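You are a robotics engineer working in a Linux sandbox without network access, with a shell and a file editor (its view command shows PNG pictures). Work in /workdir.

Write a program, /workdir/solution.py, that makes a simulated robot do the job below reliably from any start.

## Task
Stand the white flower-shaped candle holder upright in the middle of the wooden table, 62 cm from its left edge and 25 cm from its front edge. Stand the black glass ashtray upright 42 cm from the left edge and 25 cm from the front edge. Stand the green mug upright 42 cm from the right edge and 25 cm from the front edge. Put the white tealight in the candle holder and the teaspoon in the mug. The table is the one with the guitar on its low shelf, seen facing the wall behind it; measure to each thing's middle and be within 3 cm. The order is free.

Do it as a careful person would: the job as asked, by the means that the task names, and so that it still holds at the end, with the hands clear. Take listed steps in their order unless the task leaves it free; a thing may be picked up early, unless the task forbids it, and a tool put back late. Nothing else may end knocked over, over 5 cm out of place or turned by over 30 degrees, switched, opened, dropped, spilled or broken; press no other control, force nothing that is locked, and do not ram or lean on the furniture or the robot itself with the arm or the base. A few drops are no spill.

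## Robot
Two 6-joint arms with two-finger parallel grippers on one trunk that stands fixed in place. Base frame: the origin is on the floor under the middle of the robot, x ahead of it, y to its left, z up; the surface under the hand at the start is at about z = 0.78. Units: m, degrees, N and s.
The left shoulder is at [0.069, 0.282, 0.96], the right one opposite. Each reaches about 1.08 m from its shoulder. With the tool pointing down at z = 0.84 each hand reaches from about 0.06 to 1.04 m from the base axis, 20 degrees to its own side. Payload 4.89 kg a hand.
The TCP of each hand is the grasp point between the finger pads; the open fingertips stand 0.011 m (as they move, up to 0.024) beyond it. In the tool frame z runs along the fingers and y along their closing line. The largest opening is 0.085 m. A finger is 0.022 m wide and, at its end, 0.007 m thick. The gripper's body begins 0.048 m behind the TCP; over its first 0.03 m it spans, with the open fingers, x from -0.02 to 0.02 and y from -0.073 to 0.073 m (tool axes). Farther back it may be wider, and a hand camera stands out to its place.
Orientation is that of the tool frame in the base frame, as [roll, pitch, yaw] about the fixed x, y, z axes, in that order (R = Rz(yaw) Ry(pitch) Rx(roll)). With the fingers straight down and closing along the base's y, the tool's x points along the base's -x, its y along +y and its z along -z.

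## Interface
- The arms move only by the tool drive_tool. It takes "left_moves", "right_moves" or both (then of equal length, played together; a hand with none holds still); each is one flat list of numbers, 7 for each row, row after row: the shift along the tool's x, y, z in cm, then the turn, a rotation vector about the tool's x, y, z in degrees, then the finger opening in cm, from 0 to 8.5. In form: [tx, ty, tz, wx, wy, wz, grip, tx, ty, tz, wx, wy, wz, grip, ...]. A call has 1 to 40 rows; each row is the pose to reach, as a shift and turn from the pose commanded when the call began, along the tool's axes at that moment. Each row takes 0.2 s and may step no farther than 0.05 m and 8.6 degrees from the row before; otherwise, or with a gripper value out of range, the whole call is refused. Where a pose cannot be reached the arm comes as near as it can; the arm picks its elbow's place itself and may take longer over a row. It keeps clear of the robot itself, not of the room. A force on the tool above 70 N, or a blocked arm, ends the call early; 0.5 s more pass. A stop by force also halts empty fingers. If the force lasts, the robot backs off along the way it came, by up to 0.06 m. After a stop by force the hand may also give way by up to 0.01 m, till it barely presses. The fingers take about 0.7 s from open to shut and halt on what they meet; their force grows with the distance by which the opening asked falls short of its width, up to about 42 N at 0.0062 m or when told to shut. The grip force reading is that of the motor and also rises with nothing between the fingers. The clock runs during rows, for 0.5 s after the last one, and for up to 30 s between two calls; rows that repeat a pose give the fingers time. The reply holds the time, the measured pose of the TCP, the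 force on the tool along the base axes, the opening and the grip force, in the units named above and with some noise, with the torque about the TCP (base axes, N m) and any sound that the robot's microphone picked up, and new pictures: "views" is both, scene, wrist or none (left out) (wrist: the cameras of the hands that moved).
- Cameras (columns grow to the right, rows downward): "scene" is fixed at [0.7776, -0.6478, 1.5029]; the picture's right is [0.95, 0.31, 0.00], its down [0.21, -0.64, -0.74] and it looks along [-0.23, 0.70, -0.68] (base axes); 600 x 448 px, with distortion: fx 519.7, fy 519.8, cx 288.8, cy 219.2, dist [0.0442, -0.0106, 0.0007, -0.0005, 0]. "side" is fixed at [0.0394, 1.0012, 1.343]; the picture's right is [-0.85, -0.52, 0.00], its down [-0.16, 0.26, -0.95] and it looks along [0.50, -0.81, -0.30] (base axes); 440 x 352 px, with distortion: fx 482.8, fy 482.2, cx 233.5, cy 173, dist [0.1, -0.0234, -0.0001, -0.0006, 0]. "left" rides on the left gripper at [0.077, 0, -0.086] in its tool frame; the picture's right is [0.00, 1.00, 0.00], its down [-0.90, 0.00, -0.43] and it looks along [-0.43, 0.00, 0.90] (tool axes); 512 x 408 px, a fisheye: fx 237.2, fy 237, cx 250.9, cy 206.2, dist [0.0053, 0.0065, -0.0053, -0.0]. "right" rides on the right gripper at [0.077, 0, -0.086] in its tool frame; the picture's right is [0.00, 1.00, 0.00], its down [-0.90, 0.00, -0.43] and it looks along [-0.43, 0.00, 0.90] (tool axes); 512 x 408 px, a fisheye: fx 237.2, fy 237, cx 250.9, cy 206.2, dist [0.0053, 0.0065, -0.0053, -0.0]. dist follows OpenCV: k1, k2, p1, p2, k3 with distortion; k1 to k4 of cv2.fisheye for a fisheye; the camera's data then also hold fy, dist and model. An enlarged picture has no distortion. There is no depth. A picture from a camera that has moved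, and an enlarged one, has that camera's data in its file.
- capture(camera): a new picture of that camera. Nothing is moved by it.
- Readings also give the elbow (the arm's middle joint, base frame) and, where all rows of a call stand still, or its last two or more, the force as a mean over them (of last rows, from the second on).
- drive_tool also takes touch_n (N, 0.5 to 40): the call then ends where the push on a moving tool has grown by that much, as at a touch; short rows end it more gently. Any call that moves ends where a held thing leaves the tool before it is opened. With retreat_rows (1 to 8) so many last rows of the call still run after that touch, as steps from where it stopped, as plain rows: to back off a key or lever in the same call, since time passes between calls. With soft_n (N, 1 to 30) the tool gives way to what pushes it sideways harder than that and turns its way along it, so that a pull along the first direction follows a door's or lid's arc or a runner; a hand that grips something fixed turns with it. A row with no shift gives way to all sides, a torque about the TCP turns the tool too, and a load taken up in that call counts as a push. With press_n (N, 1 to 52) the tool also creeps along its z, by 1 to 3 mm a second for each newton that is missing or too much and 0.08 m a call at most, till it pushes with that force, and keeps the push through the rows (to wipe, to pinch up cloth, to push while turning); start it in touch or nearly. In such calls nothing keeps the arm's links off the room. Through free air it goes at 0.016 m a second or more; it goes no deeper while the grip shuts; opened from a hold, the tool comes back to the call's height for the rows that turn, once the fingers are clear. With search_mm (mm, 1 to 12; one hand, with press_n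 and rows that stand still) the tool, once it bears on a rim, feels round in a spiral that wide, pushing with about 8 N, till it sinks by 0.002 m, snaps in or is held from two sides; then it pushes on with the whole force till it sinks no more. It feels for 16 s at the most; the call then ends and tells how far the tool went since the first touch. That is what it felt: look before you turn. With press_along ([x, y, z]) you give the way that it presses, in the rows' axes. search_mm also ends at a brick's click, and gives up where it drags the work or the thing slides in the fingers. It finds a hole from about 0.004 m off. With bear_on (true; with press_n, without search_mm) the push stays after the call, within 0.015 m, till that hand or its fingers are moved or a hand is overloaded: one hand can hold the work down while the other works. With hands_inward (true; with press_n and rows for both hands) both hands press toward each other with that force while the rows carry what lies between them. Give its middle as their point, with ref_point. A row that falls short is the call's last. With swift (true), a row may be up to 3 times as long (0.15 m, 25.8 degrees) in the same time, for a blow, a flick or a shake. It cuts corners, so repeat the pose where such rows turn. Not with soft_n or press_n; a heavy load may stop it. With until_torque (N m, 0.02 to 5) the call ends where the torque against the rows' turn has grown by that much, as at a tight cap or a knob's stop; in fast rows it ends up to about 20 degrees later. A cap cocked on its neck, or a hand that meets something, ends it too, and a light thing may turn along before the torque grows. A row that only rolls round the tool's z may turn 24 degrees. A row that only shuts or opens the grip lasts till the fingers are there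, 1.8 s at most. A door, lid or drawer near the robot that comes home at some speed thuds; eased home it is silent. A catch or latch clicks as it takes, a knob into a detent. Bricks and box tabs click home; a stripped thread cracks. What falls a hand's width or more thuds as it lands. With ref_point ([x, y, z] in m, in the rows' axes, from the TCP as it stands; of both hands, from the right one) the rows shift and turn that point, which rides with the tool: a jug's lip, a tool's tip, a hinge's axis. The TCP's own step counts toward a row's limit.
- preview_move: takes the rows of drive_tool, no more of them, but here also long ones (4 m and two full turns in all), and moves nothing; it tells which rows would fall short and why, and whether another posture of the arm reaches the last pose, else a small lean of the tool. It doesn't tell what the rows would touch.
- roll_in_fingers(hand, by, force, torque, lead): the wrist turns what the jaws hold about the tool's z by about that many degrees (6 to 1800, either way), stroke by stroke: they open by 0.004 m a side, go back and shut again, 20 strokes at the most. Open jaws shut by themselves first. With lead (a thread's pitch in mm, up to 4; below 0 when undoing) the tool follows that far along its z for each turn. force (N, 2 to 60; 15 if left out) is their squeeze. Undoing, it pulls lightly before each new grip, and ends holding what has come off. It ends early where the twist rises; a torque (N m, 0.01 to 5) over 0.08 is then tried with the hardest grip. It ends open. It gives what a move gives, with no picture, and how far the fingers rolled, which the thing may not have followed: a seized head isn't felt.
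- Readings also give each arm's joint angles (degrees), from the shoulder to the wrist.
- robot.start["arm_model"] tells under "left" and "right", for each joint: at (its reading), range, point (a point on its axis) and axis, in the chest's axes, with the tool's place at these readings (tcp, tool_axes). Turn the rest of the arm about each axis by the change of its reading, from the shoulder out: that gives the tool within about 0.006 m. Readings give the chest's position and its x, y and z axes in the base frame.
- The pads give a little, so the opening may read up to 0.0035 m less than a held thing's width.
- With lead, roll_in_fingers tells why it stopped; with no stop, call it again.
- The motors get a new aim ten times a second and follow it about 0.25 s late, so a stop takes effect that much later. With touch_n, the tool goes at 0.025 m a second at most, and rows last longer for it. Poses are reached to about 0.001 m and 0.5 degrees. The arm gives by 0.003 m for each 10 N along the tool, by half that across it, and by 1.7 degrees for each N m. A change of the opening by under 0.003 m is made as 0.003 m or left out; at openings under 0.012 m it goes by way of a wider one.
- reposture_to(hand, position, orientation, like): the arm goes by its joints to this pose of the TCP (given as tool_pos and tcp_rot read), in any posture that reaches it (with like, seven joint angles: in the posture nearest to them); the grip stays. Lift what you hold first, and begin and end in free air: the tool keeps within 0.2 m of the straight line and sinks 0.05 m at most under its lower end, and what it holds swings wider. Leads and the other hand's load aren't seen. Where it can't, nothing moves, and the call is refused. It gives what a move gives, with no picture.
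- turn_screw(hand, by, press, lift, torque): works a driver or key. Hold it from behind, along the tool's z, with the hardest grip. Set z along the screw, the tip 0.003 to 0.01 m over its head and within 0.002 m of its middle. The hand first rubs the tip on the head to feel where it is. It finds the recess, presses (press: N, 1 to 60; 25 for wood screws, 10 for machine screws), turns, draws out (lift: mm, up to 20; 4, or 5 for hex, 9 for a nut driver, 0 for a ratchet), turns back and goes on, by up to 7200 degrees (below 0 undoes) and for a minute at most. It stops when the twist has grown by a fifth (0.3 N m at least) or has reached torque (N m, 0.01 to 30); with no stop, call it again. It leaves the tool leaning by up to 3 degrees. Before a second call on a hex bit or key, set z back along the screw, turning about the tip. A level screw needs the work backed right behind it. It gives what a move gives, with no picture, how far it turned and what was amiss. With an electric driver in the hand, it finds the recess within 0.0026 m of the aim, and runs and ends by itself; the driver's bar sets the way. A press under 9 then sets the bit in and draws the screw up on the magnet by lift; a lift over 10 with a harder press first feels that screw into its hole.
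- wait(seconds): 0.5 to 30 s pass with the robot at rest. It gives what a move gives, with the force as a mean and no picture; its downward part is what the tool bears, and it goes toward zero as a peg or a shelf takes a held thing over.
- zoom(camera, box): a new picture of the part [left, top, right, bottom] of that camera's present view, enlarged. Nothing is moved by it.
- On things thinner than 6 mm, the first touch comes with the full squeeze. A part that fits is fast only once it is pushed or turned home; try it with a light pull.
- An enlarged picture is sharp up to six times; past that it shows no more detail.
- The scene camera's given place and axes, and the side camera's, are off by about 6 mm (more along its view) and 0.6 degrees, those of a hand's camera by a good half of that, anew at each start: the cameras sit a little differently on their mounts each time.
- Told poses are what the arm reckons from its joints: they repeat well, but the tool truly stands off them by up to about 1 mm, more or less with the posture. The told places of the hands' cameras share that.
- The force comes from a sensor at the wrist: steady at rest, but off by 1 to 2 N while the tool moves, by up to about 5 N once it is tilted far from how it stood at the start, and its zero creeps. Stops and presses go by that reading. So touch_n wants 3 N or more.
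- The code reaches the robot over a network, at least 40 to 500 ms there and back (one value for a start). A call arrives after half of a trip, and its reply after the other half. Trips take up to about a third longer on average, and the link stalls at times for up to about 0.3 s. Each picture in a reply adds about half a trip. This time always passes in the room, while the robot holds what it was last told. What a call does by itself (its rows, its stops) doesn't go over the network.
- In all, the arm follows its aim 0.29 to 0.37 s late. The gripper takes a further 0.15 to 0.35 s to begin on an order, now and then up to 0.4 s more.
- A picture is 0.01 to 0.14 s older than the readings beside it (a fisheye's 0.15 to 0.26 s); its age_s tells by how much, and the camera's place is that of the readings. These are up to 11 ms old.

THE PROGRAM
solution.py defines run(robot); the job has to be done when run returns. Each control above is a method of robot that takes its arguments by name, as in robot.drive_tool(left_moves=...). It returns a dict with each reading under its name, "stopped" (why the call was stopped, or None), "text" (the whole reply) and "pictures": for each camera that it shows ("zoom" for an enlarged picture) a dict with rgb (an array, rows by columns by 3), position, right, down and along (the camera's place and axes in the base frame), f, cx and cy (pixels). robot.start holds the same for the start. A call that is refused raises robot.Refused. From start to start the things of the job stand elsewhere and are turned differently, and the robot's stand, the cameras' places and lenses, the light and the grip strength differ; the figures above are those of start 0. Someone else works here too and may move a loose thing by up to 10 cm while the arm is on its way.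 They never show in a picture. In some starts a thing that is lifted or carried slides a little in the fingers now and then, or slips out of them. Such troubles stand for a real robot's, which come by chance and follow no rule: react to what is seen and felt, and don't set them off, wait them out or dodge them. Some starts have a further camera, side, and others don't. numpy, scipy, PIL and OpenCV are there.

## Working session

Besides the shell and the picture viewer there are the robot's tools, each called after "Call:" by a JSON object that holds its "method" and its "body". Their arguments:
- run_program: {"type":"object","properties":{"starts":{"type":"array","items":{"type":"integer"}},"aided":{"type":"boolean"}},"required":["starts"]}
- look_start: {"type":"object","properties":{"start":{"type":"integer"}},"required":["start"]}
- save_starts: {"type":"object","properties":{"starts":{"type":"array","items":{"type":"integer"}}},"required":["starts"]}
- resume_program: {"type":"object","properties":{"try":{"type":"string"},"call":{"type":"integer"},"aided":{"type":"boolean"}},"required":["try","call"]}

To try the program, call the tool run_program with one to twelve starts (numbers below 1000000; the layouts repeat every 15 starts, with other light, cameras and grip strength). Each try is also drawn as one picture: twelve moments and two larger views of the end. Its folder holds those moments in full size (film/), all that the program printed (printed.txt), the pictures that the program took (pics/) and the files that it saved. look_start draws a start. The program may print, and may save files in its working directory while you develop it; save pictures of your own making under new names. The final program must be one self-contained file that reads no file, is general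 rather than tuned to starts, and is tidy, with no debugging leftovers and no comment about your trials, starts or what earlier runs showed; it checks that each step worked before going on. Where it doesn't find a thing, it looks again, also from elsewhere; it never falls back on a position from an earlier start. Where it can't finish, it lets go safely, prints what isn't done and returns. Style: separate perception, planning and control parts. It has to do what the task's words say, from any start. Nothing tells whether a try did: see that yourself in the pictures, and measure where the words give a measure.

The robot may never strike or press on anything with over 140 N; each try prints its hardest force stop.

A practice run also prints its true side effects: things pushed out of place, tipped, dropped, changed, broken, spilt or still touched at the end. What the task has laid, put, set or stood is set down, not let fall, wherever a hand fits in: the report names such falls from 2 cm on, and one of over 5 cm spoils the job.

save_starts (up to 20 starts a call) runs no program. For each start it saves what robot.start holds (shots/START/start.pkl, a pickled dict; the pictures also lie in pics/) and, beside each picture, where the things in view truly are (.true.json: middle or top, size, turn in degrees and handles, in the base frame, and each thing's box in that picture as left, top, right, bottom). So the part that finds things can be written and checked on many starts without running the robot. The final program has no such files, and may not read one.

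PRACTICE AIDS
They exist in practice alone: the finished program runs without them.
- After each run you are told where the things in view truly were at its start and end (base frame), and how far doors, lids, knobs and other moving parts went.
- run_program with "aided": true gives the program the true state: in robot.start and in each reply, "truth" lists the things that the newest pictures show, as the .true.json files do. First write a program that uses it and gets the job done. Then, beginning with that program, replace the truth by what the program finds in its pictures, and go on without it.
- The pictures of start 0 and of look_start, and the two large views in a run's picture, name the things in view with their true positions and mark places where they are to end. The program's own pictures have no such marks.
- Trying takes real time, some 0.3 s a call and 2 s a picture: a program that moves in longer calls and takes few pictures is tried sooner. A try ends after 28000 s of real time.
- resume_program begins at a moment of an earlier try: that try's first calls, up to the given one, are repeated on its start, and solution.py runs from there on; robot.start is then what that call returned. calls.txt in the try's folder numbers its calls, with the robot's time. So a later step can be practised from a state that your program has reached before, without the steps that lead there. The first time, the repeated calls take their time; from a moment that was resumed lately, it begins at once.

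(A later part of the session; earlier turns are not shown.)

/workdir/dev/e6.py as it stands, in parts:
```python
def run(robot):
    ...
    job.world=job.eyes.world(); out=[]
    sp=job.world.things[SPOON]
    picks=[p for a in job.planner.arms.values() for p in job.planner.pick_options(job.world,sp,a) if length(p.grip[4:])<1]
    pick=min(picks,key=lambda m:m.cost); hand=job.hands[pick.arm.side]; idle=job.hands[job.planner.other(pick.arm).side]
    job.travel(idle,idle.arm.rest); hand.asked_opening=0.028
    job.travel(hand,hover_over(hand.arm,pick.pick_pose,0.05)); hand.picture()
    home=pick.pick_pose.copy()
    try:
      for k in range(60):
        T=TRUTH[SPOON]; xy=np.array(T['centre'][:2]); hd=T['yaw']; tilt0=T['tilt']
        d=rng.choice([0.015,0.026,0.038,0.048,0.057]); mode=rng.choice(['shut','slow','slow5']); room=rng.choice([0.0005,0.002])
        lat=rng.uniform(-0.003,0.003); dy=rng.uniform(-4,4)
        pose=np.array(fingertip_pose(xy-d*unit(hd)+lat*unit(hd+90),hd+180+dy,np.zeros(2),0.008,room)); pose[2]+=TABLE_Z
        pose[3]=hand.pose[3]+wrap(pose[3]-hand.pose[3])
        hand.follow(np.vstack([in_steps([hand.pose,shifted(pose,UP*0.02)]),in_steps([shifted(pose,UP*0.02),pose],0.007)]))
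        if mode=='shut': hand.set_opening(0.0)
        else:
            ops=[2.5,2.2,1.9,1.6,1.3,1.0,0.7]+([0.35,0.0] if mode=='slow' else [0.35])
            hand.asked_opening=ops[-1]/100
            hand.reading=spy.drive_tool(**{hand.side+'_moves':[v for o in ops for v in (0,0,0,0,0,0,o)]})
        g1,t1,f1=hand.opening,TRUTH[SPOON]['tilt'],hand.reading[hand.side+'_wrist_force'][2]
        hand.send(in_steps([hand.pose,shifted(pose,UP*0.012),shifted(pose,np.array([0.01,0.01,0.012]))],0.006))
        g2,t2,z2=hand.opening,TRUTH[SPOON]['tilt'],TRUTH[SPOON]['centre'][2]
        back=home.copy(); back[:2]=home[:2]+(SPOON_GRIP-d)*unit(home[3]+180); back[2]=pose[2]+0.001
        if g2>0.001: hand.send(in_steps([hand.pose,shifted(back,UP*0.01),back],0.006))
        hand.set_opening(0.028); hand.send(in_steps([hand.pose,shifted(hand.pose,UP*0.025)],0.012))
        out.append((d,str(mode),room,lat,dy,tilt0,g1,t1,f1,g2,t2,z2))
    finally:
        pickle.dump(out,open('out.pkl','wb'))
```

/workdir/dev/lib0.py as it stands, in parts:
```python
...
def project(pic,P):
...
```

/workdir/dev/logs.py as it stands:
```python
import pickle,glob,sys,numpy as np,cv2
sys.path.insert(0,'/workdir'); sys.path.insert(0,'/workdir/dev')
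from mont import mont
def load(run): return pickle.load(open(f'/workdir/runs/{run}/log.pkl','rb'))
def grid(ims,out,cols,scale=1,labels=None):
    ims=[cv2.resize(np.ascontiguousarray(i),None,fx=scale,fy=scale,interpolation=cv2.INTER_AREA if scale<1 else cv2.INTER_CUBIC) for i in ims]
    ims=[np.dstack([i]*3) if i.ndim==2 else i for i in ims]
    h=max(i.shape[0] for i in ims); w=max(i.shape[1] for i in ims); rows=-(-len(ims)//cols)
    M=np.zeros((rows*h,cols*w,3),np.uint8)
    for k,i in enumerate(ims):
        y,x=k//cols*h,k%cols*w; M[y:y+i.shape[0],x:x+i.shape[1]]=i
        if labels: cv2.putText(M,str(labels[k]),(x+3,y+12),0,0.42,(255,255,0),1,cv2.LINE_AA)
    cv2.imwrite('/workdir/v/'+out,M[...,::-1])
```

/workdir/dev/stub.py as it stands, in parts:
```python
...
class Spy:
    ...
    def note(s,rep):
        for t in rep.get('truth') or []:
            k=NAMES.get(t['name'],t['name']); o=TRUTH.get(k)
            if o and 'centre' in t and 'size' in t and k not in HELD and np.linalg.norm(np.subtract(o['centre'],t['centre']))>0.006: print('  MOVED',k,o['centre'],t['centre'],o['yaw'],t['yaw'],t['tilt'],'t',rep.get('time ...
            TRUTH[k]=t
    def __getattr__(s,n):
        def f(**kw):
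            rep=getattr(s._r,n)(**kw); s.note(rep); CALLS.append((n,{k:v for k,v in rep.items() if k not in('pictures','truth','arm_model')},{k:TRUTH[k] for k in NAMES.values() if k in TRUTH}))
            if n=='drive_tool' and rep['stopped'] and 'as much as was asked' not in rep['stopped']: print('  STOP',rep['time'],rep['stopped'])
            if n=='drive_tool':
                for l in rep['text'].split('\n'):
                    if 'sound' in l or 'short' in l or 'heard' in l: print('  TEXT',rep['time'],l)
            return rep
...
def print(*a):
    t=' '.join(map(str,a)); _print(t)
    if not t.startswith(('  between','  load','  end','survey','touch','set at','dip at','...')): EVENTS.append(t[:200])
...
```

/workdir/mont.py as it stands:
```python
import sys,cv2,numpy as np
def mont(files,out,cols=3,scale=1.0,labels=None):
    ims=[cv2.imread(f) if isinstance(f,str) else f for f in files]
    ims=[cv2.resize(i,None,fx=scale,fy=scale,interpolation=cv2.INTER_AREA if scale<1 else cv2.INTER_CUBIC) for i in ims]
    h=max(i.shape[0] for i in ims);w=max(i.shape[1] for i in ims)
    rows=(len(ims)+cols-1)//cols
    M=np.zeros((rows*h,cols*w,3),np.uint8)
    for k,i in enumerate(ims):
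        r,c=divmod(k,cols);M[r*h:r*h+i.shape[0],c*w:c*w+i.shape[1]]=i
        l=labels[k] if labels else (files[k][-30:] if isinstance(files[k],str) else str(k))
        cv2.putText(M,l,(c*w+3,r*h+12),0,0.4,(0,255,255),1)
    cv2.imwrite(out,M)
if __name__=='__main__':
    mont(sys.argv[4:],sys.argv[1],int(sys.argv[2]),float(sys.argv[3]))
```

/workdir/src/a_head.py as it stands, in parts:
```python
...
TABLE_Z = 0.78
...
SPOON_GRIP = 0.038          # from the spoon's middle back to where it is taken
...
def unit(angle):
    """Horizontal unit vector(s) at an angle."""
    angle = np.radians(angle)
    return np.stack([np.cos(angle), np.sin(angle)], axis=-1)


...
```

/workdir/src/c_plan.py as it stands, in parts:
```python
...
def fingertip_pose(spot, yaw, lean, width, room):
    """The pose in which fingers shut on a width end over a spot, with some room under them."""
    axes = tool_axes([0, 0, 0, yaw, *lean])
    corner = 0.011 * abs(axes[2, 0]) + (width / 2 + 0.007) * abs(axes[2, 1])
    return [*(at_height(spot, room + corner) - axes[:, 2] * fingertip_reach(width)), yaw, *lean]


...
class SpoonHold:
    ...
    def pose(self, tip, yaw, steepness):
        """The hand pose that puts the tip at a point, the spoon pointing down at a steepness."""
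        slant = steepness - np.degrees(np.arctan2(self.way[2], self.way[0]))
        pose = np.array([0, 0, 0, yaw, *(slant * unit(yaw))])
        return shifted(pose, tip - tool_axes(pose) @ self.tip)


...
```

Call:
{"method": "run_program", "body": {"starts": [0,4,13,10], "aided": true}}

```text
start 0: the program crashed; ended at 132 s after 56 calls; force stops 0; side effects: none; picture: runs/010_start0/film.png
truly, at the start (base frame, m): tealight holder middle [0.551, 0.185, 0.805], turned -86.0 degrees; guitar table top [0.74, -0.05, 0.78], turned -90.0 degrees; glass ashtray middle [0.831, 0.261, 0.802], turned -152.0 degrees; mug middle [0.653, -0.26, 0.827], turned -90.0 degrees; unlit tealight middle [0.735, 0.044, 0.787], turned -110.0 degrees; teaspoon middle [0.613, -0.125, 0.787], turned -7.0 degrees
truly, at the end (base frame, m): tealight holder middle [0.551, 0.185, 0.805], turned -86.0 degrees; guitar table top [0.74, -0.05, 0.78], turned -90.0 degrees; glass ashtray middle [0.831, 0.261, 0.802], turned -152.0 degrees; mug middle [0.668, -0.279, 0.827], turned -83.0 degrees; unlit tealight middle [0.735, 0.044, 0.787], turned -110.0 degrees; teaspoon middle [0.615, -0.138, 0.787], turned -44.0 degrees; capo middle [0.916, -0.3, 0.785], turned -70.0 degrees; capo jaw middle [0.925, -0.318, 0.785], turned to -0.0 degrees (shut 0.0, open 28.0); guitar slide middle [0.9, -0.38, 0.81], turned -90.0 degrees; polishing cloth middle [0.632, -0.552, 0.781], its own corners [[0.512, -0.448, 0.781], [0.525, -0.665, 0.781], [0.745, -0.652, 0.781], [0.732, -0.435, 0.782]], 100% lying open
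truly, parts that move: capo jaw turns from 0 (shut) to 28 (open) degrees: -0 at the start, -0 to -0 on the way, -0 at the end
  STOP 126.7 stopped in row 5 (left hand): the held thing left the tool; the commanded pose is now the measured one
  TEXT 131.8 left hand out of reach, approached as far as the arm can: row 4 (row 4: joint 6 at its end (1 is at the shoulder); short by 0.008 m and 5.0 degrees)
Traceback (most recent call last):
  File "solution.py", line 1081, in run
    hand.follow(np.vstack([in_steps([hand.pose,shifted(pose,UP*0.02)]),in_steps([shifted(pose,UP*0.02),pose],0.007)]))
    ~~~~~~~~~~~^^^^^^^^^^^^^^^^^^^^^^^^^^^^^^^^^^^^^^^^^^^^^^^^^^^^^^^^^^^^^^^^^^^^^^^^^^^^^^^^^^^^^^^^^^^^^^^^^^^^^^^
  File "solution.py", line 811, in follow
    raise Setback(f"the {self.side} arm fell short of its pose")
<run_path>.Setback: the left arm fell short of its pose

start 4: the program ran to its end; ended at 654 s after 350 calls; force stops 0; side effects: none; picture: runs/010_start4/film.png
truly, at the start (base frame, m): tealight holder middle [0.876, 0.151, 0.805], turned -113.0 degrees; guitar table top [0.84, -0.1, 0.78], turned -90.0 degrees; glass ashtray middle [0.823, 0.333, 0.802], turned 146.0 degrees; mug middle [0.683, -0.326, 0.827], turned -90.0 degrees; unlit tealight middle [0.863, -0.009, 0.787], turned -22.0 degrees; teaspoon middle [0.71, -0.162, 0.787], turned -92.0 degrees
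truly, at the end (base frame, m): tealight holder middle [0.876, 0.151, 0.805], turned -113.0 degrees; guitar table top [0.84, -0.1, 0.78], turned -90.0 degrees; glass ashtray middle [0.823, 0.333, 0.802], turned 146.0 degrees; mug middle [0.683, -0.326, 0.827], turned -90.0 degrees; unlit tealight middle [0.863, -0.009, 0.787], turned -22.0 degrees; teaspoon middle [0.71, -0.161, 0.787], turned -93.0 degrees; capo middle [1.016, -0.355, 0.785], turned -70.0 degrees; capo jaw middle [1.025, -0.373, 0.785], turned to -0.0 degrees (shut 0.0, open 28.0); guitar slide middle [1.0, -0.43, 0.81], turned -90.0 degrees
truly, parts that move: capo jaw turns from 0 (shut) to 28 (open) degrees: -0 at the start, -0 to -0 on the way, -0 at the end
  STOP 12.0 stopped in row 8 (right hand): the held thing left the tool; the commanded pose is now the measured one
  STOP 13.0 stopped in row 3 (right hand): the held thing left the tool; the commanded pose is now the measured one
  STOP 23.5 stopped in row 5 (right hand): the held thing left the tool; the commanded pose is now the measured one
  STOP 32.8 stopped in row 4 (right hand): the held thing left the tool; the commanded pose is now the measured one
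  STOP 42.0 stopped in row 4 (right hand): the held thing left the tool; the commanded pose is now the measured one
  STOP 50.9 stopped in row 4 (right hand): the held thing left the tool; the commanded pose is now the measured one
  STOP 59.4 stopped in row 4 (right hand): the held thing left the tool; the commanded pose is now the measured one
  STOP 112.2 stopped in row 4 (right hand): the held thing left the tool; the commanded pose is now the measured one
  STOP 236.5 stopped in row 4 (right hand): the held thing left the tool; the commanded pose is now the measured one
  STOP 324.9 stopped in row 6 (right hand): the held thing left the tool; the commanded pose is now the measured one
  STOP 393.4 stopped in row 1 (right hand): the held thing left the tool; the commanded pose is now the measured one
  STOP 460.7 stopped in row 4 (right hand): the held thing left the tool; the commanded pose is now the measured one
  STOP 484.2 stopped in row 3 (right hand): the held thing left the tool; the commanded pose is now the measured one
  STOP 580.6 stopped in row 3 (right hand): the held thing left the tool; the commanded pose is now the measured one
  STOP 589.1 stopped in row 4 (right hand): the held thing left the tool; the commanded pose is now the measured one
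  STOP 596.1 stopped in row 3 (right hand): the held thing left the tool; the commanded pose is now the measured one

start 13: the program crashed; ended at 0 s after 0 calls; force stops 0; side effects: none; picture: runs/010_start13/film.png
truly, at the start (base frame, m): tealight holder middle [0.603, 0.178, 0.805], turned 98.0 degrees; guitar table top [0.79, -0.05, 0.78], turned -90.0 degrees; glass ashtray middle [0.882, 0.312, 0.802], turned 18.0 degrees; mug middle [0.729, -0.171, 0.827], turned -90.0 degrees; unlit tealight middle [0.656, -0.002, 0.787], turned -131.0 degrees; teaspoon middle [0.634, -0.163, 0.787], turned -111.0 degrees
truly, at the end (base frame, m): tealight holder middle [0.603, 0.178, 0.805], turned 98.0 degrees; guitar table top [0.79, -0.05, 0.78], turned -90.0 degrees; glass ashtray middle [0.882, 0.312, 0.802], turned 18.0 degrees; mug middle [0.729, -0.171, 0.827], turned -90.0 degrees; unlit tealight middle [0.656, -0.002, 0.787], turned -131.0 degrees; teaspoon middle [0.634, -0.163, 0.787], turned -111.0 degrees
Traceback (most recent call last):
  File "solution.py", line 1070, in run
    pick=min(picks,key=lambda m:m.cost); hand=job.hands[pick.arm.side]; idle=job.hands[job.planner.other(pick.arm).side]
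ValueError: min() iterable argument is empty

start 10: the program ran to its end; ended at 761 s after 352 calls; force stops 0; side effects: none; picture: runs/010_start10/film.png
truly, at the start (base frame, m): tealight holder middle [0.796, 0.226, 0.805], turned -158.0 degrees; guitar table top [0.84, -0.05, 0.78], turned -90.0 degrees; glass ashtray middle [0.666, 0.428, 0.802], turned -82.0 degrees; mug middle [0.676, -0.028, 0.827], turned -90.0 degrees; unlit tealight middle [0.62, 0.255, 0.787], turned -102.0 degrees; teaspoon middle [0.791, -0.139, 0.787], turned 173.0 degrees
truly, at the end (base frame, m): tealight holder middle [0.796, 0.226, 0.805], turned -158.0 degrees; guitar table top [0.84, -0.05, 0.78], turned -90.0 degrees; glass ashtray middle [0.666, 0.428, 0.802], turned -82.0 degrees; mug middle [0.676, -0.028, 0.827], turned -90.0 degrees; unlit tealight middle [0.62, 0.255, 0.787], turned -102.0 degrees; teaspoon middle [0.79, -0.14, 0.787], turned 174.0 degrees; capo middle [1.016, -0.146, 0.785], turned -70.0 degrees; capo jaw middle [1.025, -0.164, 0.785], turned to -0.0 degrees (shut 0.0, open 28.0); guitar slide middle [1.0, -0.38, 0.81], turned -90.0 degrees; polishing cloth middle [0.732, -0.552, 0.781], its own corners [[0.612, -0.447, 0.781], [0.626, -0.665, 0.781], [0.845, -0.652, 0.781], [0.832, -0.435, 0.782]], 100% lying open
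truly, parts that move: capo jaw turns from 0 (shut) to 28 (open) degrees: -0 at the start, -0 to -0 on the way, -0 at the end
  STOP 58.7 stopped in row 1 (right hand): the held thing left the tool; the commanded pose is now the measured one
  STOP 155.3 stopped in row 3 (right hand): the held thing left the tool; the commanded pose is now the measured one
  STOP 256.2 stopped in row 4 (right hand): the held thing left the tool; the commanded pose is now the measured one
  STOP 292.4 stopped in row 4 (right hand): the held thing left the tool; the commanded pose is now the measured one
  STOP 315.1 stopped in row 5 (right hand): the held thing left the tool; the commanded pose is now the measured one
  STOP 482.5 stopped in row 5 (right hand): the held thing left the tool; the commanded pose is now the measured one
  STOP 516.6 stopped in row 4 (right hand): the held thing left the tool; the commanded pose is now the measured one
  STOP 550.4 stopped in row 3 (right hand): the held thing left the tool; the commanded pose is now the measured one
  STOP 597.8 stopped in row 3 (right hand): the held thing left the tool; the commanded pose is now the measured one
  STOP 630.3 stopped in row 4 (right hand): the held thing left the tool; the commanded pose is now the measured one
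  STOP 699.3 stopped in row 4 (right hand): the held thing left the tool; the commanded pose is now the measured one
  STOP 747.4 stopped in row 3 (right hand): the held thing left the tool; the commanded pose is now the measured one
```

```bash
cd /workdir && python3 - <<'E'
import pickle,numpy as np
R=[]
for s in (0,4,10):
    R+=[(s,k)+r for k,r in enumerate(pickle.load(open(f'runs/010_start{s}/out.pkl','rb')))]
from collections import defaultdict
G=defaultdict(list)
for s,k,d,mode,room,lat,dy,t0,g1,t1,f1,g2,t2,z2 in R:
    G[(d,room,mode)].append(f"{t0}:{g1*1000:.1f}/{t1}>{g2*1000:.1f}/{t2}")
for k in sorted(G): print(float(k[0]),float(k[1]),k[2],'  '.join(G[k]))
E
```

```text
0.015 0.0005 shut 0:7.0/4>7.0/3  0:7.8/3>7.8/3  13:7.8/12>7.8/13  0:7.0/1>7.0/1  3:7.0/3>7.0/4  0:7.6/13>7.6/13  5:7.6/5>7.6/5  13:7.6/10>7.6/10
0.015 0.0005 slow 0:7.0/1>7.0/0  5:7.0/3>7.0/3  0:7.0/1>7.0/0  18:7.6/2>7.6/2  5:7.6/0>7.6/0  13:7.6/14>7.6/14  13:7.6/13>7.6/13  0:7.6/2>7.6/2
0.015 0.0005 slow5 5:7.8/12>7.8/12  5:7.8/5>7.8/5  13:7.8/9>7.8/9
0.015 0.002 shut 5:7.0/4>7.0/5  0:0.0/13>0.0/13  18:7.6/13>7.6/12
0.015 0.002 slow 0:7.6/1>7.6/1  18:7.6/1>7.6/1  5:7.6/1>7.6/1  0:7.6/4>7.6/3
0.015 0.002 slow5 13:7.6/10>7.6/10  18:7.8/1>7.8/2  13:7.8/13>7.8/17  0:7.6/0>7.6/1  18:7.6/18>7.6/19
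0.026 0.0005 shut 0:8.1/3>8.1/3  5:8.1/3>8.1/3  13:8.1/14>8.1/14  0:8.1/5>0.0/0
0.026 0.0005 slow 0:0.0/18>0.0/18  0:8.1/3>8.1/3  13:7.9/16>7.9/17  18:7.9/18>7.9/18  0:7.9/0>7.9/0  13:7.9/14>7.9/14  13:8.3/9>8.3/9
0.026 0.0005 slow5 0:8.1/0>0.0/0  5:8.1/0>8.1/0  18:7.9/15>7.9/15  18:7.9/13>7.9/14  0:7.9/6>7.9/6
0.026 0.002 shut 5:8.1/6>8.1/6  13:7.9/15>7.9/14  0:8.3/2>8.3/1
0.026 0.002 slow 5:8.1/14>8.1/14  0:8.1/1>8.1/1
0.026 0.002 slow5 5:8.1/6>8.1/6  0:8.1/1>8.1/1  0:8.1/1>8.1/1  5:8.1/4>8.1/4  18:7.9/1>7.9/1
0.038 0.0005 shut 18:8.1/27>2.4/92  18:2.4/92>2.4/92  13:8.1/19>3.0/88  0:8.9/0>8.9/0  0:8.6/6>8.6/6  5:8.6/6>8.6/6
0.038 0.0005 slow 18:8.1/24>2.7/90  5:8.9/7>8.9/8  0:8.9/7>8.9/7  0:8.9/0>8.9/1  0:8.9/0>8.9/0  13:2.5/86>2.5/86  0:7.9/26>2.9/91  0:7.9/20>0.0/13
0.038 0.0005 slow5 5:8.9/5>8.9/5  0:8.9/1>8.9/1  13:2.5/87>2.5/87
0.038 0.002 shut 0:8.5/0>8.5/1  0:7.9/6>7.9/7  13:2.5/87>2.5/86  18:2.9/92>2.9/92
0.038 0.002 slow 18:7.9/23>2.9/89  0:8.3/1>8.3/1
0.038 0.002 slow5 0:8.5/7>4.1/18  0:8.1/15>3.0/93  13:2.9/87>2.9/87
0.048 0.0005 shut 13:3.2/86>3.2/86  0:8.9/8>8.9/8  5:9.2/5>9.2/5  0:9.2/6>9.2/6  0:9.2/4>9.2/5  13:3.6/86>3.6/86  3:9.4/5>9.4/5
0.048 0.0005 slow 0:9.2/6>9.2/6  18:8.9/19>8.9/19  5:9.2/4>9.2/4  13:3.6/87>3.6/87
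0.048 0.0005 slow5 13:3.6/86>3.6/86  13:3.6/86>3.6/86
0.048 0.002 shut 5:0.0/0>0.0/0  18:0.0/0>0.0/0  5:0.0/2>0.0/5  13:1.4/58>0.0/18  0:0.0/2>0.0/0  0:8.3/2>8.3/3
0.048 0.002 slow 0:8.4/4>8.4/4  0:0.0/1>0.0/0  18:0.0/1>0.0/0  13:3.2/63>2.5/85  13:4.3/41>0.0/13
0.048 0.002 slow5 0:8.3/1>8.3/1  18:0.0/2>4.0/0  13:0.0/1>4.0/0  0:0.0/2>4.0/0
0.057 0.0005 shut 13:3.2/61>0.0/18  0:0.0/5>0.0/5  18:2.9/69>0.0/18
0.057 0.0005 slow 0:8.9/4>0.0/18  5:0.0/3>0.0/5  13:6.3/32>0.0/13  5:8.9/5>8.9/5
0.057 0.0005 slow5 0:0.0/3>4.1/5
0.057 0.002 shut 13:0.0/1>0.0/0  0:0.0/2>0.0/0  13:0.0/2>0.0/0  13:0.0/2>0.0/0
0.057 0.002 slow 5:0.4/2>0.0/0  18:0.0/2>0.0/5  0:0.0/3>0.0/5
0.057 0.002 slow5 0:0.0/2>4.1/5  5:0.0/2>4.1/0  13:2.5/1>2.5/0
```

```bash
cd /workdir && python3 - <<'E'
s=open('dev/e6.py').read()
s=s.replace("range(60)","range(24)")
s=s.replace("d=rng.choice([0.015,0.026,0.038,0.048,0.057]); mode=rng.choice(['shut','slow','slow5']); room=rng.choice([0.0005,0.002])",
"lean,d=[(0,0.015),(0,0.021),(20,0.014),(35,0.010),(35,0.018),(20,0.005)][k%6]; mode=rng.choice(['shut','slow']); room=0.0008")
s=s.replace("np.zeros(2),0.008,room","lean*unit(hd+dy),0.008,room")
s=s.replace("back=home.copy(); back[:2]=home[:2]+(SPOON_GRIP-d)*unit(home[3]+180); back[2]=pose[2]+0.001",
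"back=np.array(fingertip_pose(sp.xy-d*unit(sp.heading),home[3],lean*unit(sp.heading),0.008,room+0.001)); back[2]+=TABLE_Z")
s=s.replace("out.append((d,str(mode),room,","out.append((d,str(mode),lean,")
open('dev/e7.py','w').write(s)
E
cat src/a_head.py src/c_plan.py src/d_ctl.py dev/stub.py dev/e7.py | sed "s/print('  MOVED'/(lambda *a:0)('  MOVED'/; s/print('  STOP'/(lambda *a:0)('  STOP'/" > solution.py
```

```text
(no output)
```

Call:
{"method": "run_program", "body": {"starts": [4,5,6,8,14,19], "aided": true}}

```text
start 4: the program ran to its end; ended at 282 s after 146 calls; force stops 0; side effects: none; picture: runs/011_start4/film.png
truly, at the start (base frame, m): tealight holder middle [0.876, 0.151, 0.805], turned -113.0 degrees; guitar table top [0.84, -0.1, 0.78], turned -90.0 degrees; glass ashtray middle [0.823, 0.333, 0.802], turned 146.0 degrees; mug middle [0.683, -0.326, 0.827], turned -90.0 degrees; unlit tealight middle [0.863, -0.009, 0.787], turned -22.0 degrees; teaspoon middle [0.71, -0.162, 0.787], turned -92.0 degrees
truly, at the end (base frame, m): tealight holder middle [0.876, 0.151, 0.805], turned -113.0 degrees; guitar table top [0.84, -0.1, 0.78], turned -90.0 degrees; glass ashtray middle [0.823, 0.333, 0.802], turned 146.0 degrees; mug middle [0.683, -0.326, 0.827], turned -90.0 degrees; unlit tealight middle [0.863, -0.009, 0.787], turned -22.0 degrees; teaspoon middle [0.72, -0.149, 0.787], turned -98.0 degrees; capo middle [1.016, -0.355, 0.785], turned -70.0 degrees; capo jaw middle [1.025, -0.373, 0.785], turned to -0.0 degrees (shut 0.0, open 28.0); guitar slide middle [1.0, -0.43, 0.81], turned -90.0 degrees
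truly, parts that move: capo jaw turns from 0 (shut) to 28 (open) degrees: -0 at the start, -0 to -0 on the way, -0 at the end

start 5: the program crashed; ended at 32 s after 16 calls; force stops 0; side effects: none; picture: runs/011_start5/film.png
truly, at the start (base frame, m): tealight holder middle [0.827, 0.162, 0.805], turned 179.0 degrees; guitar table top [0.79, -0.1, 0.78], turned -90.0 degrees; glass ashtray middle [0.917, 0.468, 0.802], turned 10.0 degrees; mug middle [0.674, 0.191, 0.827], turned -90.0 degrees; unlit tealight middle [0.775, 0.37, 0.787], turned 5.0 degrees; teaspoon middle [0.799, -0.024, 0.787], turned 174.0 degrees
truly, at the end (base frame, m): tealight holder middle [0.827, 0.162, 0.805], turned 179.0 degrees; guitar table top [0.79, -0.1, 0.78], turned -90.0 degrees; glass ashtray middle [0.917, 0.468, 0.802], turned 10.0 degrees; mug middle [0.674, 0.191, 0.827], turned -90.0 degrees; unlit tealight middle [0.775, 0.37, 0.787], turned 5.0 degrees; teaspoon middle [0.799, -0.024, 0.787], turned 173.0 degrees; capo middle [0.966, -0.127, 0.785], turned -70.0 degrees; capo jaw middle [0.975, -0.145, 0.785], turned to -0.0 degrees (shut 0.0, open 28.0); guitar slide middle [0.95, -0.43, 0.81], turned -90.0 degrees
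truly, parts that move: capo jaw turns from 0 (shut) to 28 (open) degrees: -0 at the start, -0 to -0 on the way, -0 at the end
  TEXT 31.5 right hand out of reach, approached as far as the arm can: row 5 (row 5: joint 3 at its end (1 is at the shoulder); short by 0.001 m and 3.0 degrees)
Traceback (most recent call last):
  File "solution.py", line 1081, in run
    hand.follow(np.vstack([in_steps([hand.pose,shifted(pose,UP*0.02)]),in_steps([shifted(pose,UP*0.02),pose],0.007)]))
    ~~~~~~~~~~~^^^^^^^^^^^^^^^^^^^^^^^^^^^^^^^^^^^^^^^^^^^^^^^^^^^^^^^^^^^^^^^^^^^^^^^^^^^^^^^^^^^^^^^^^^^^^^^^^^^^^^^
  File "solution.py", line 811, in follow
    raise Setback(f"the {self.side} arm fell short of its pose")
<run_path>.Setback: the right arm fell short of its pose

start 6: the program crashed; ended at 42 s after 22 calls; force stops 0; side effects: none; picture: runs/011_start6/film.png
truly, at the start (base frame, m): tealight holder middle [0.724, 0.284, 0.805], turned -154.0 degrees; guitar table top [0.84, -0.05, 0.78], turned -90.0 degrees; glass ashtray middle [0.719, 0.49, 0.802], turned 79.0 degrees; mug middle [0.722, -0.251, 0.827], turned -90.0 degrees; unlit tealight middle [0.741, 0.082, 0.787], turned 60.0 degrees; teaspoon middle [0.618, 0.186, 0.787], turned -86.0 degrees
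truly, at the end (base frame, m): tealight holder middle [0.724, 0.284, 0.805], turned -154.0 degrees; guitar table top [0.84, -0.05, 0.78], turned -90.0 degrees; glass ashtray middle [0.719, 0.49, 0.802], turned 79.0 degrees; mug middle [0.722, -0.251, 0.827], turned -90.0 degrees; unlit tealight middle [0.741, 0.082, 0.787], turned 60.0 degrees; teaspoon middle [0.619, 0.187, 0.787], turned -85.0 degrees
  TEXT 41.8 right hand out of reach, approached as far as the arm can: row 3 (row 3: joint 3 at its end (1 is at the shoulder); short by 0.003 m and 5.0 degrees)
Traceback (most recent call last):
  File "solution.py", line 1081, in run
    hand.follow(np.vstack([in_steps([hand.pose,shifted(pose,UP*0.02)]),in_steps([shifted(pose,UP*0.02),pose],0.007)]))
    ~~~~~~~~~~~^^^^^^^^^^^^^^^^^^^^^^^^^^^^^^^^^^^^^^^^^^^^^^^^^^^^^^^^^^^^^^^^^^^^^^^^^^^^^^^^^^^^^^^^^^^^^^^^^^^^^^^
  File "solution.py", line 811, in follow
    raise Setback(f"the {self.side} arm fell short of its pose")
<run_path>.Setback: the right arm fell short of its pose

start 8: the program crashed; ended at 50 s after 22 calls; force stops 0; side effects: none; picture: runs/011_start8/film.png
truly, at the start (base frame, m): tealight holder middle [0.691, 0.323, 0.805], turned -125.0 degrees; guitar table top [0.84, 0.0, 0.78], turned -90.0 degrees; glass ashtray middle [0.896, 0.378, 0.802], turned -21.0 degrees; mug middle [0.734, -0.188, 0.827], turned -90.0 degrees; unlit tealight middle [0.792, 0.385, 0.787], turned -16.0 degrees; teaspoon middle [0.604, 0.186, 0.787], turned -91.0 degrees
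truly, at the end (base frame, m): tealight holder middle [0.691, 0.323, 0.805], turned -125.0 degrees; guitar table top [0.84, 0.0, 0.78], turned -90.0 degrees; glass ashtray middle [0.896, 0.378, 0.802], turned -21.0 degrees; mug middle [0.734, -0.188, 0.827], turned -90.0 degrees; unlit tealight middle [0.792, 0.385, 0.787], turned -16.0 degrees; teaspoon middle [0.604, 0.185, 0.787], turned -94.0 degrees
  TEXT 50.5 right hand out of reach, approached as far as the arm can: row 3 (row 3: joint 3 at its end (1 is at the shoulder); short by 0.003 m and 6.0 degrees)
Traceback (most recent call last):
  File "solution.py", line 1081, in run
    hand.follow(np.vstack([in_steps([hand.pose,shifted(pose,UP*0.02)]),in_steps([shifted(pose,UP*0.02),pose],0.007)]))
    ~~~~~~~~~~~^^^^^^^^^^^^^^^^^^^^^^^^^^^^^^^^^^^^^^^^^^^^^^^^^^^^^^^^^^^^^^^^^^^^^^^^^^^^^^^^^^^^^^^^^^^^^^^^^^^^^^^
  File "solution.py", line 811, in follow
    raise Setback(f"the {self.side} arm fell short of its pose")
<run_path>.Setback: the right arm fell short of its pose

start 14: the program crashed; ended at 36 s after 16 calls; force stops 0; side effects: none; picture: runs/011_start14/film.png
truly, at the start (base frame, m): tealight holder middle [0.645, 0.024, 0.805], turned 89.0 degrees; guitar table top [0.79, -0.1, 0.78], turned -90.0 degrees; glass ashtray middle [0.887, 0.448, 0.802], turned -170.0 degrees; mug middle [0.595, -0.314, 0.827], turned -90.0 degrees; unlit tealight middle [0.79, 0.219, 0.787], turned -20.0 degrees; teaspoon middle [0.82, -0.018, 0.787], turned -171.0 degrees
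truly, at the end (base frame, m): tealight holder middle [0.645, 0.024, 0.805], turned 89.0 degrees; guitar table top [0.79, -0.1, 0.78], turned -90.0 degrees; glass ashtray middle [0.887, 0.448, 0.802], turned -170.0 degrees; mug middle [0.595, -0.314, 0.827], turned -90.0 degrees; unlit tealight middle [0.79, 0.219, 0.787], turned -20.0 degrees; teaspoon middle [0.82, -0.018, 0.787], turned -171.0 degrees; capo middle [0.966, -0.2, 0.785], turned -70.0 degrees; capo jaw middle [0.975, -0.218, 0.785], turned to -0.0 degrees (shut 0.0, open 28.0); guitar slide middle [0.95, -0.43, 0.81], turned -90.0 degrees
truly, parts that move: capo jaw turns from 0 (shut) to 28 (open) degrees: -0 at the start, -0 to -0 on the way, -0 at the end
  TEXT 35.4 right hand out of reach, approached as far as the arm can: row 4 (row 4: joint 3 at its end (1 is at the shoulder); short by 0.003 m and 6.0 degrees)
Traceback (most recent call last):
  File "solution.py", line 1081, in run
    hand.follow(np.vstack([in_steps([hand.pose,shifted(pose,UP*0.02)]),in_steps([shifted(pose,UP*0.02),pose],0.007)]))
    ~~~~~~~~~~~^^^^^^^^^^^^^^^^^^^^^^^^^^^^^^^^^^^^^^^^^^^^^^^^^^^^^^^^^^^^^^^^^^^^^^^^^^^^^^^^^^^^^^^^^^^^^^^^^^^^^^^
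  File "solution.py", line 811, in follow
    raise Setback(f"the {self.side} arm fell short of its pose")
<run_path>.Setback: the right arm fell short of its pose

start 19: the program ran to its end; ended at 260 s after 147 calls; force stops 0; side effects: none; picture: runs/011_start19/film.png
truly, at the start (base frame, m): tealight holder middle [0.876, 0.151, 0.805], turned -113.0 degrees; guitar table top [0.84, -0.1, 0.78], turned -90.0 degrees; glass ashtray middle [0.823, 0.333, 0.802], turned 146.0 degrees; mug middle [0.683, -0.326, 0.827], turned -90.0 degrees; unlit tealight middle [0.863, -0.009, 0.787], turned -22.0 degrees; teaspoon middle [0.71, -0.162, 0.787], turned -92.0 degrees
truly, at the end (base frame, m): tealight holder middle [0.876, 0.151, 0.805], turned -113.0 degrees; guitar table top [0.84, -0.1, 0.78], turned -90.0 degrees; glass ashtray middle [0.823, 0.333, 0.802], turned 146.0 degrees; mug middle [0.683, -0.326, 0.827], turned -90.0 degrees; unlit tealight middle [0.863, -0.009, 0.787], turned -22.0 degrees; teaspoon middle [0.71, -0.162, 0.787], turned -94.0 degrees; capo middle [1.016, -0.355, 0.785], turned -70.0 degrees; capo jaw middle [1.025, -0.373, 0.785], turned to -0.0 degrees (shut 0.0, open 28.0); guitar slide middle [1.0, -0.43, 0.81], turned -90.0 degrees
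truly, parts that move: capo jaw turns from 0 (shut) to 28 (open) degrees: -0 at the start, -0 to -0 on the way, -0 at the end
```

```bash
cd /workdir && python3 - <<'E'
import pickle,numpy as np
R=[]
for s in (4,5,6,8,14,19):
    R+=[(s,k)+r for k,r in enumerate(pickle.load(open(f'runs/011_start{s}/out.pkl','rb')))]
from collections import defaultdict
G=defaultdict(list)
for s,k,d,mode,lean,lat,dy,t0,g1,t1,f1,g2,t2,z2 in R:
    G[(lean,d,mode)].append(f"{t0}:{g1*1000:.1f}/{t1}>{g2*1000:.1f}/{t2}")
for k in sorted(G): print(float(k[0]),float(k[1]),k[2],'  '.join(G[k]))
E
```

```text
0.0 0.015 shut 0:7.7/0>7.7/0  0:7.2/1>7.2/1  13:7.6/11>7.6/11  5:7.6/6>7.6/8
0.0 0.015 slow 0:7.8/2>7.8/2  5:7.8/2>7.8/2  5:7.0/6>7.0/6  0:7.8/13>7.8/13  0:7.2/14>7.2/14  0:7.6/5>7.6/5  0:7.6/6>7.6/6  0:7.6/0>7.6/1
0.0 0.021 shut 5:7.8/5>7.8/5  13:7.8/13>7.8/13  0:7.9/1>7.9/1  0:7.9/5>7.9/5
0.0 0.021 slow 0:8.1/1>8.1/0  0:7.8/1>7.8/1  0:7.9/0>7.9/0  0:7.6/1>7.6/2  13:7.5/13>7.5/13  5:7.6/4>7.6/4  13:7.9/12>7.9/11  13:7.6/13>7.6/13
20.0 0.005 shut 5:6.7/5>6.7/5  5:6.7/5>6.7/6  13:6.7/10>6.7/9  13:6.9/9>6.9/9  0:6.9/2>6.9/3
20.0 0.005 slow 5:6.7/7>6.7/7  0:6.9/1>6.9/1  13:6.9/10>6.9/11
20.0 0.014 shut 0:7.0/0>7.0/0  13:7.0/13>7.0/13  13:7.6/14>7.6/13  13:7.6/0>7.6/0  13:7.6/7>7.6/7
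20.0 0.014 slow 0:7.0/6>7.0/6  0:7.8/1>0.0/5  0:7.6/8>7.6/8  13:7.5/13>7.5/14  0:7.6/1>7.6/1
35.0 0.01 shut 0:7.0/1>7.0/2  5:7.0/5>7.0/5  5:7.0/8>7.0/8  13:7.0/13>7.0/13  0:7.3/2>7.3/3  13:7.3/9>7.3/9
35.0 0.01 slow 13:7.3/12>7.3/12  0:7.3/0>7.3/0
35.0 0.018 shut 13:7.6/13>7.6/13  0:7.6/1>7.6/1  0:7.6/0>7.6/0  13:7.6/13>7.6/13
35.0 0.018 slow 5:7.8/5>7.8/5  5:7.8/6>7.8/6  5:7.8/5>7.8/5  13:7.8/13>7.8/13
```

```bash
cd /workdir && python3 - <<'E'
import sys; sys.path.insert(0,'dev')
from logs import *
ims=[];lab=[]
for r,t,k in [('008_start1','survey',1),('009_start8','hover:candle holder',0),('009_start7','runup:tealight',0),('009_start11','carry:candle holder',0),('009_start13','runup:teaspoon',0)]:
    l=[l for l in load(r) if l['tag']==t][k]; im=l['picture']['rgb'][:300]; f=cv2.GaussianBlur(im.astype(np.float32),(0,0),0.8)+8
    lg=np.log(f); g=lg[...,1]-lg[...,0]; b=lg[...,2]-lg[...,0]; L=lg[...,1]
    roi=(slice(70,230),slice(150,360)); print(r,t,np.median(im[roi],axis=(0,1)))
    n=lambda a,s:np.clip(128+(a-np.median(a[roi]))*s,0,255).astype(np.uint8)
    ims+=[im,n(g,300),n(b,150),n(L,100)]; lab+=[r+t,'g','b','L']
grid(ims,'a.png',4,0.85,lab)
E
```

```text
008_start1 survey [148.  85.  72.]
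009_start8 hover:candle holder [156.  89.  77.]
009_start7 runup:tealight [103.  55.  51.]
009_start11 carry:candle holder [130.  85. 111.]
009_start13 runup:teaspoon [122.  71.  80.]
```

View /workdir/v/a.png

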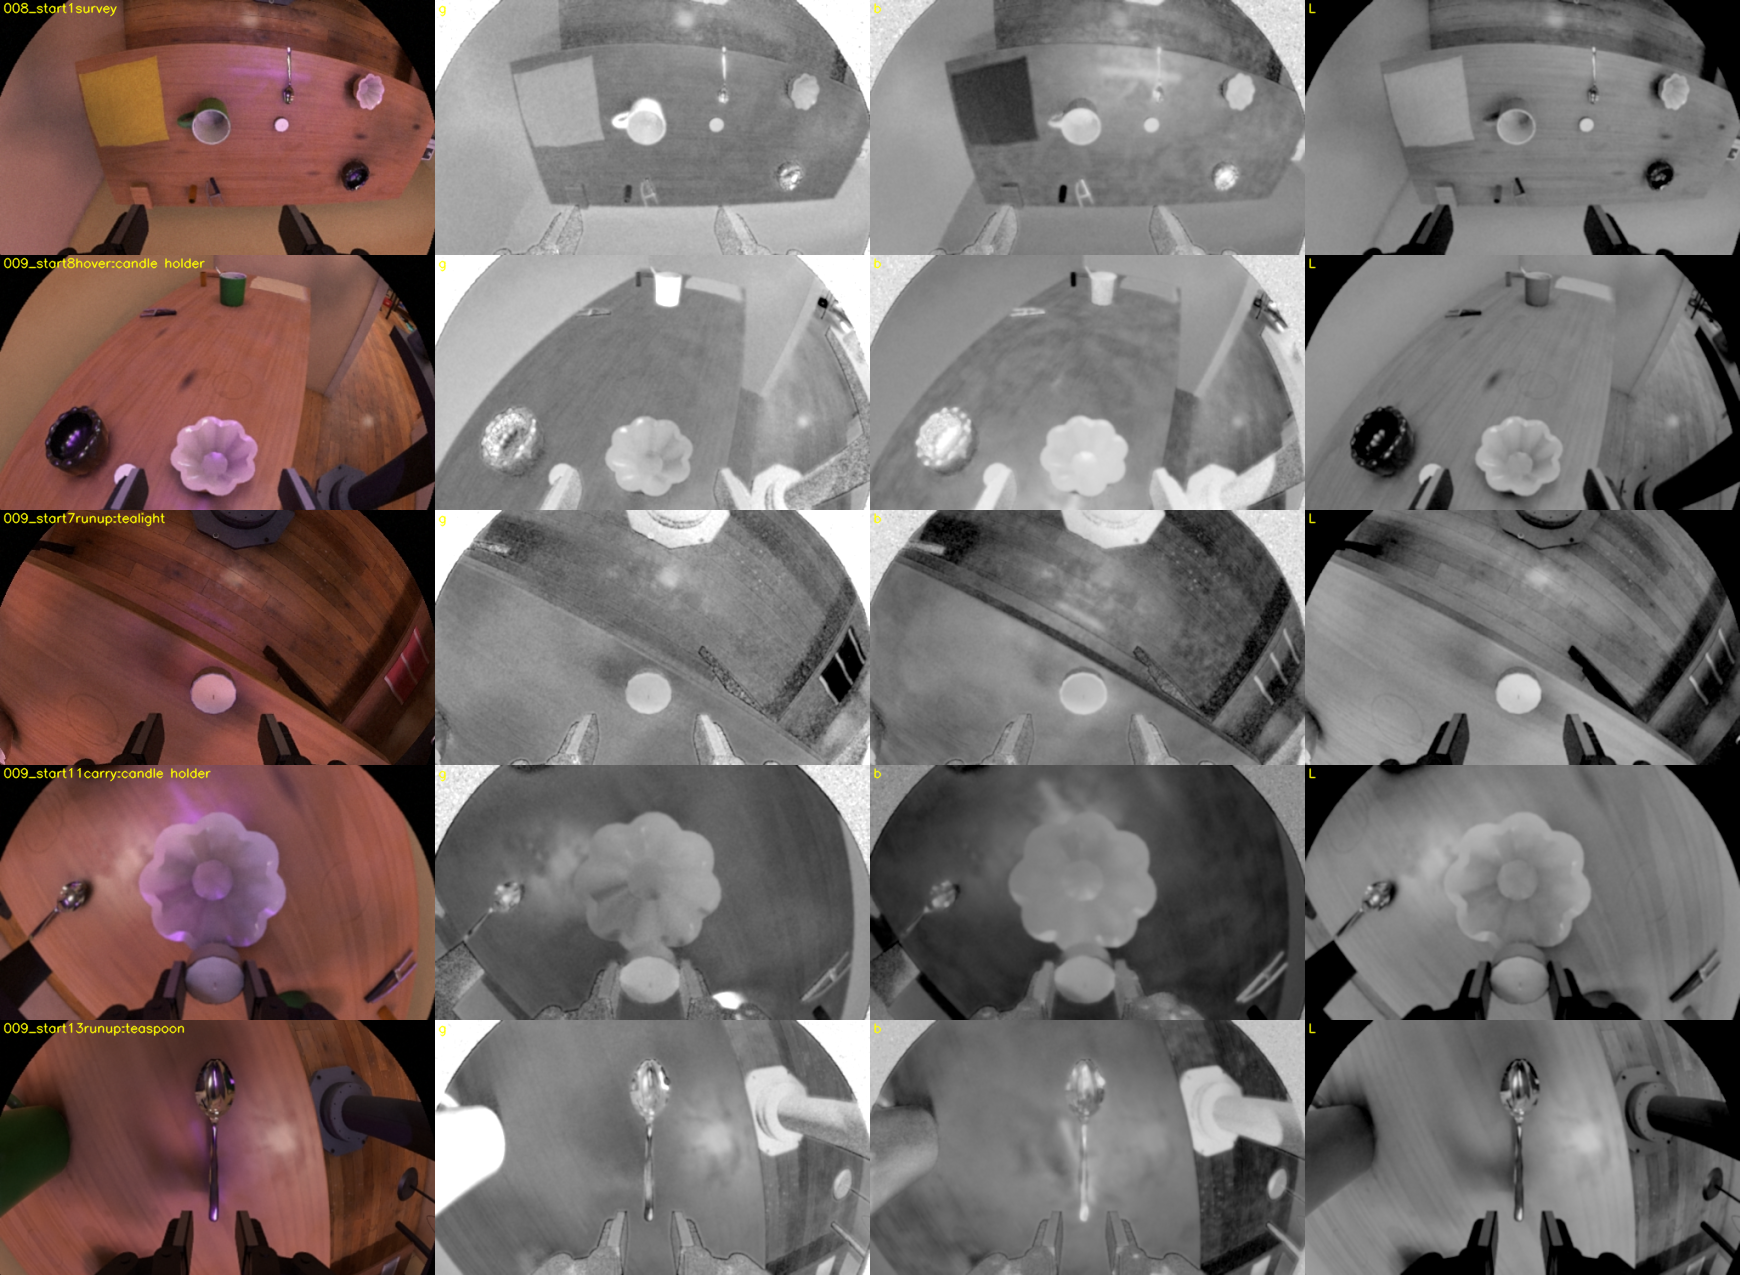

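```bash
cd /workdir && python3 - <<'E'
import sys; sys.path.insert(0,'dev')
from logs import *
from lib0 import project
def rect(l,name,z,half=0.08,res=0.0004,vertical=False,off=0):
    T=l['truth'][name]; c=np.array(T['centre']); a=np.radians(T['yaw']); e1=np.array([np.cos(a),np.sin(a),0]); e2=np.array([-e1[1],e1[0],0]); c=c-off*e1
    o=np.array([c[0],c[1],0.78+z]); pic=l['picture']
    if vertical:
        d=o-pic['position']; d[2]=0; d/=np.linalg.norm(d); e1=np.array([d[1],-d[0],0]); e2=np.array([0,0,1.])
    u=np.arange(-half,half,res); U,V=np.meshgrid(u,-u); P=o+U[...,None]*e1+V[...,None]*e2
    uv=project(pic,P).astype(np.float32); im=cv2.remap(pic['rgb'],uv[...,0],uv[...,1],cv2.INTER_CUBIC)
    im=np.clip(255*(im/200.)**0.8,0,255).astype(np.uint8)
    for k in range(0,len(u),25):
        for j in range(0,len(u),25): cv2.circle(im,(k,j),0 if (k!=200 and j!=200) else 1,(0,255,255),-1)
    return im
g=lambda r,t,k=0:[l for l in load(r) if l['tag']==t][k]
ims=[rect(g('009_start5','between:teaspoon'),'teaspoon',0.009),rect(g('008_start2','survey_zoom:teaspoon'),'teaspoon',0.009),
rect(g('009_start11','carry:candle holder'),'candle holder',0.05),rect(g('009_start8','survey_zoom:ashtray'),'ashtray',0.04),
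rect(g('009_start8','hover:ashtray'),'ashtray',0.04),rect(g('008_start2','hover:teaspoon'),'ashtray',0.02,vertical=True),
rect(g('009_start8','hover:candle holder'),'mug',0.045,vertical=True,off=0.019),rect(g('009_start8','survey_zoom:mug'),'mug',0.05,off=0.019)]
grid(ims,'a.png',4)
for n,t in g('009_start8','hover:ashtray')['truth'].items(): print(n,t.get('size'),t.get('handles'),t.get('centre'))
E
```

```text
candle holder [0.086, 0.082, 0.05] None [0.84, -0.002, 0.805]
guitar table [1.21, 0.46] None None
ashtray [0.101, 0.096, 0.045] None [0.896, 0.378, 0.802]
mug [0.116, 0.078, 0.095] [[0.842, -0.262, 0.835]] [0.84, -0.208, 0.827]
tealight [0.038, 0.037, 0.015] None [0.792, 0.385, 0.787]
teaspoon [0.14, 0.029, 0.014] [[0.865, -0.185, 0.865]] [0.856, -0.187, 0.848]
capo [0.036, 0.112, 0.01] None [1.016, -0.046, 0.785]
capo jaw None [[1.069, -0.056, 0.785]] [1.025, -0.064, 0.785]
guitar slide [0.024, 0.024, 0.06] None [1.0, -0.33, 0.81]
polishing cloth None None [0.732, -0.502, 0.781]
neck rest [0.06, 0.1, 0.028] None [1.03, -0.5, 0.794]
```

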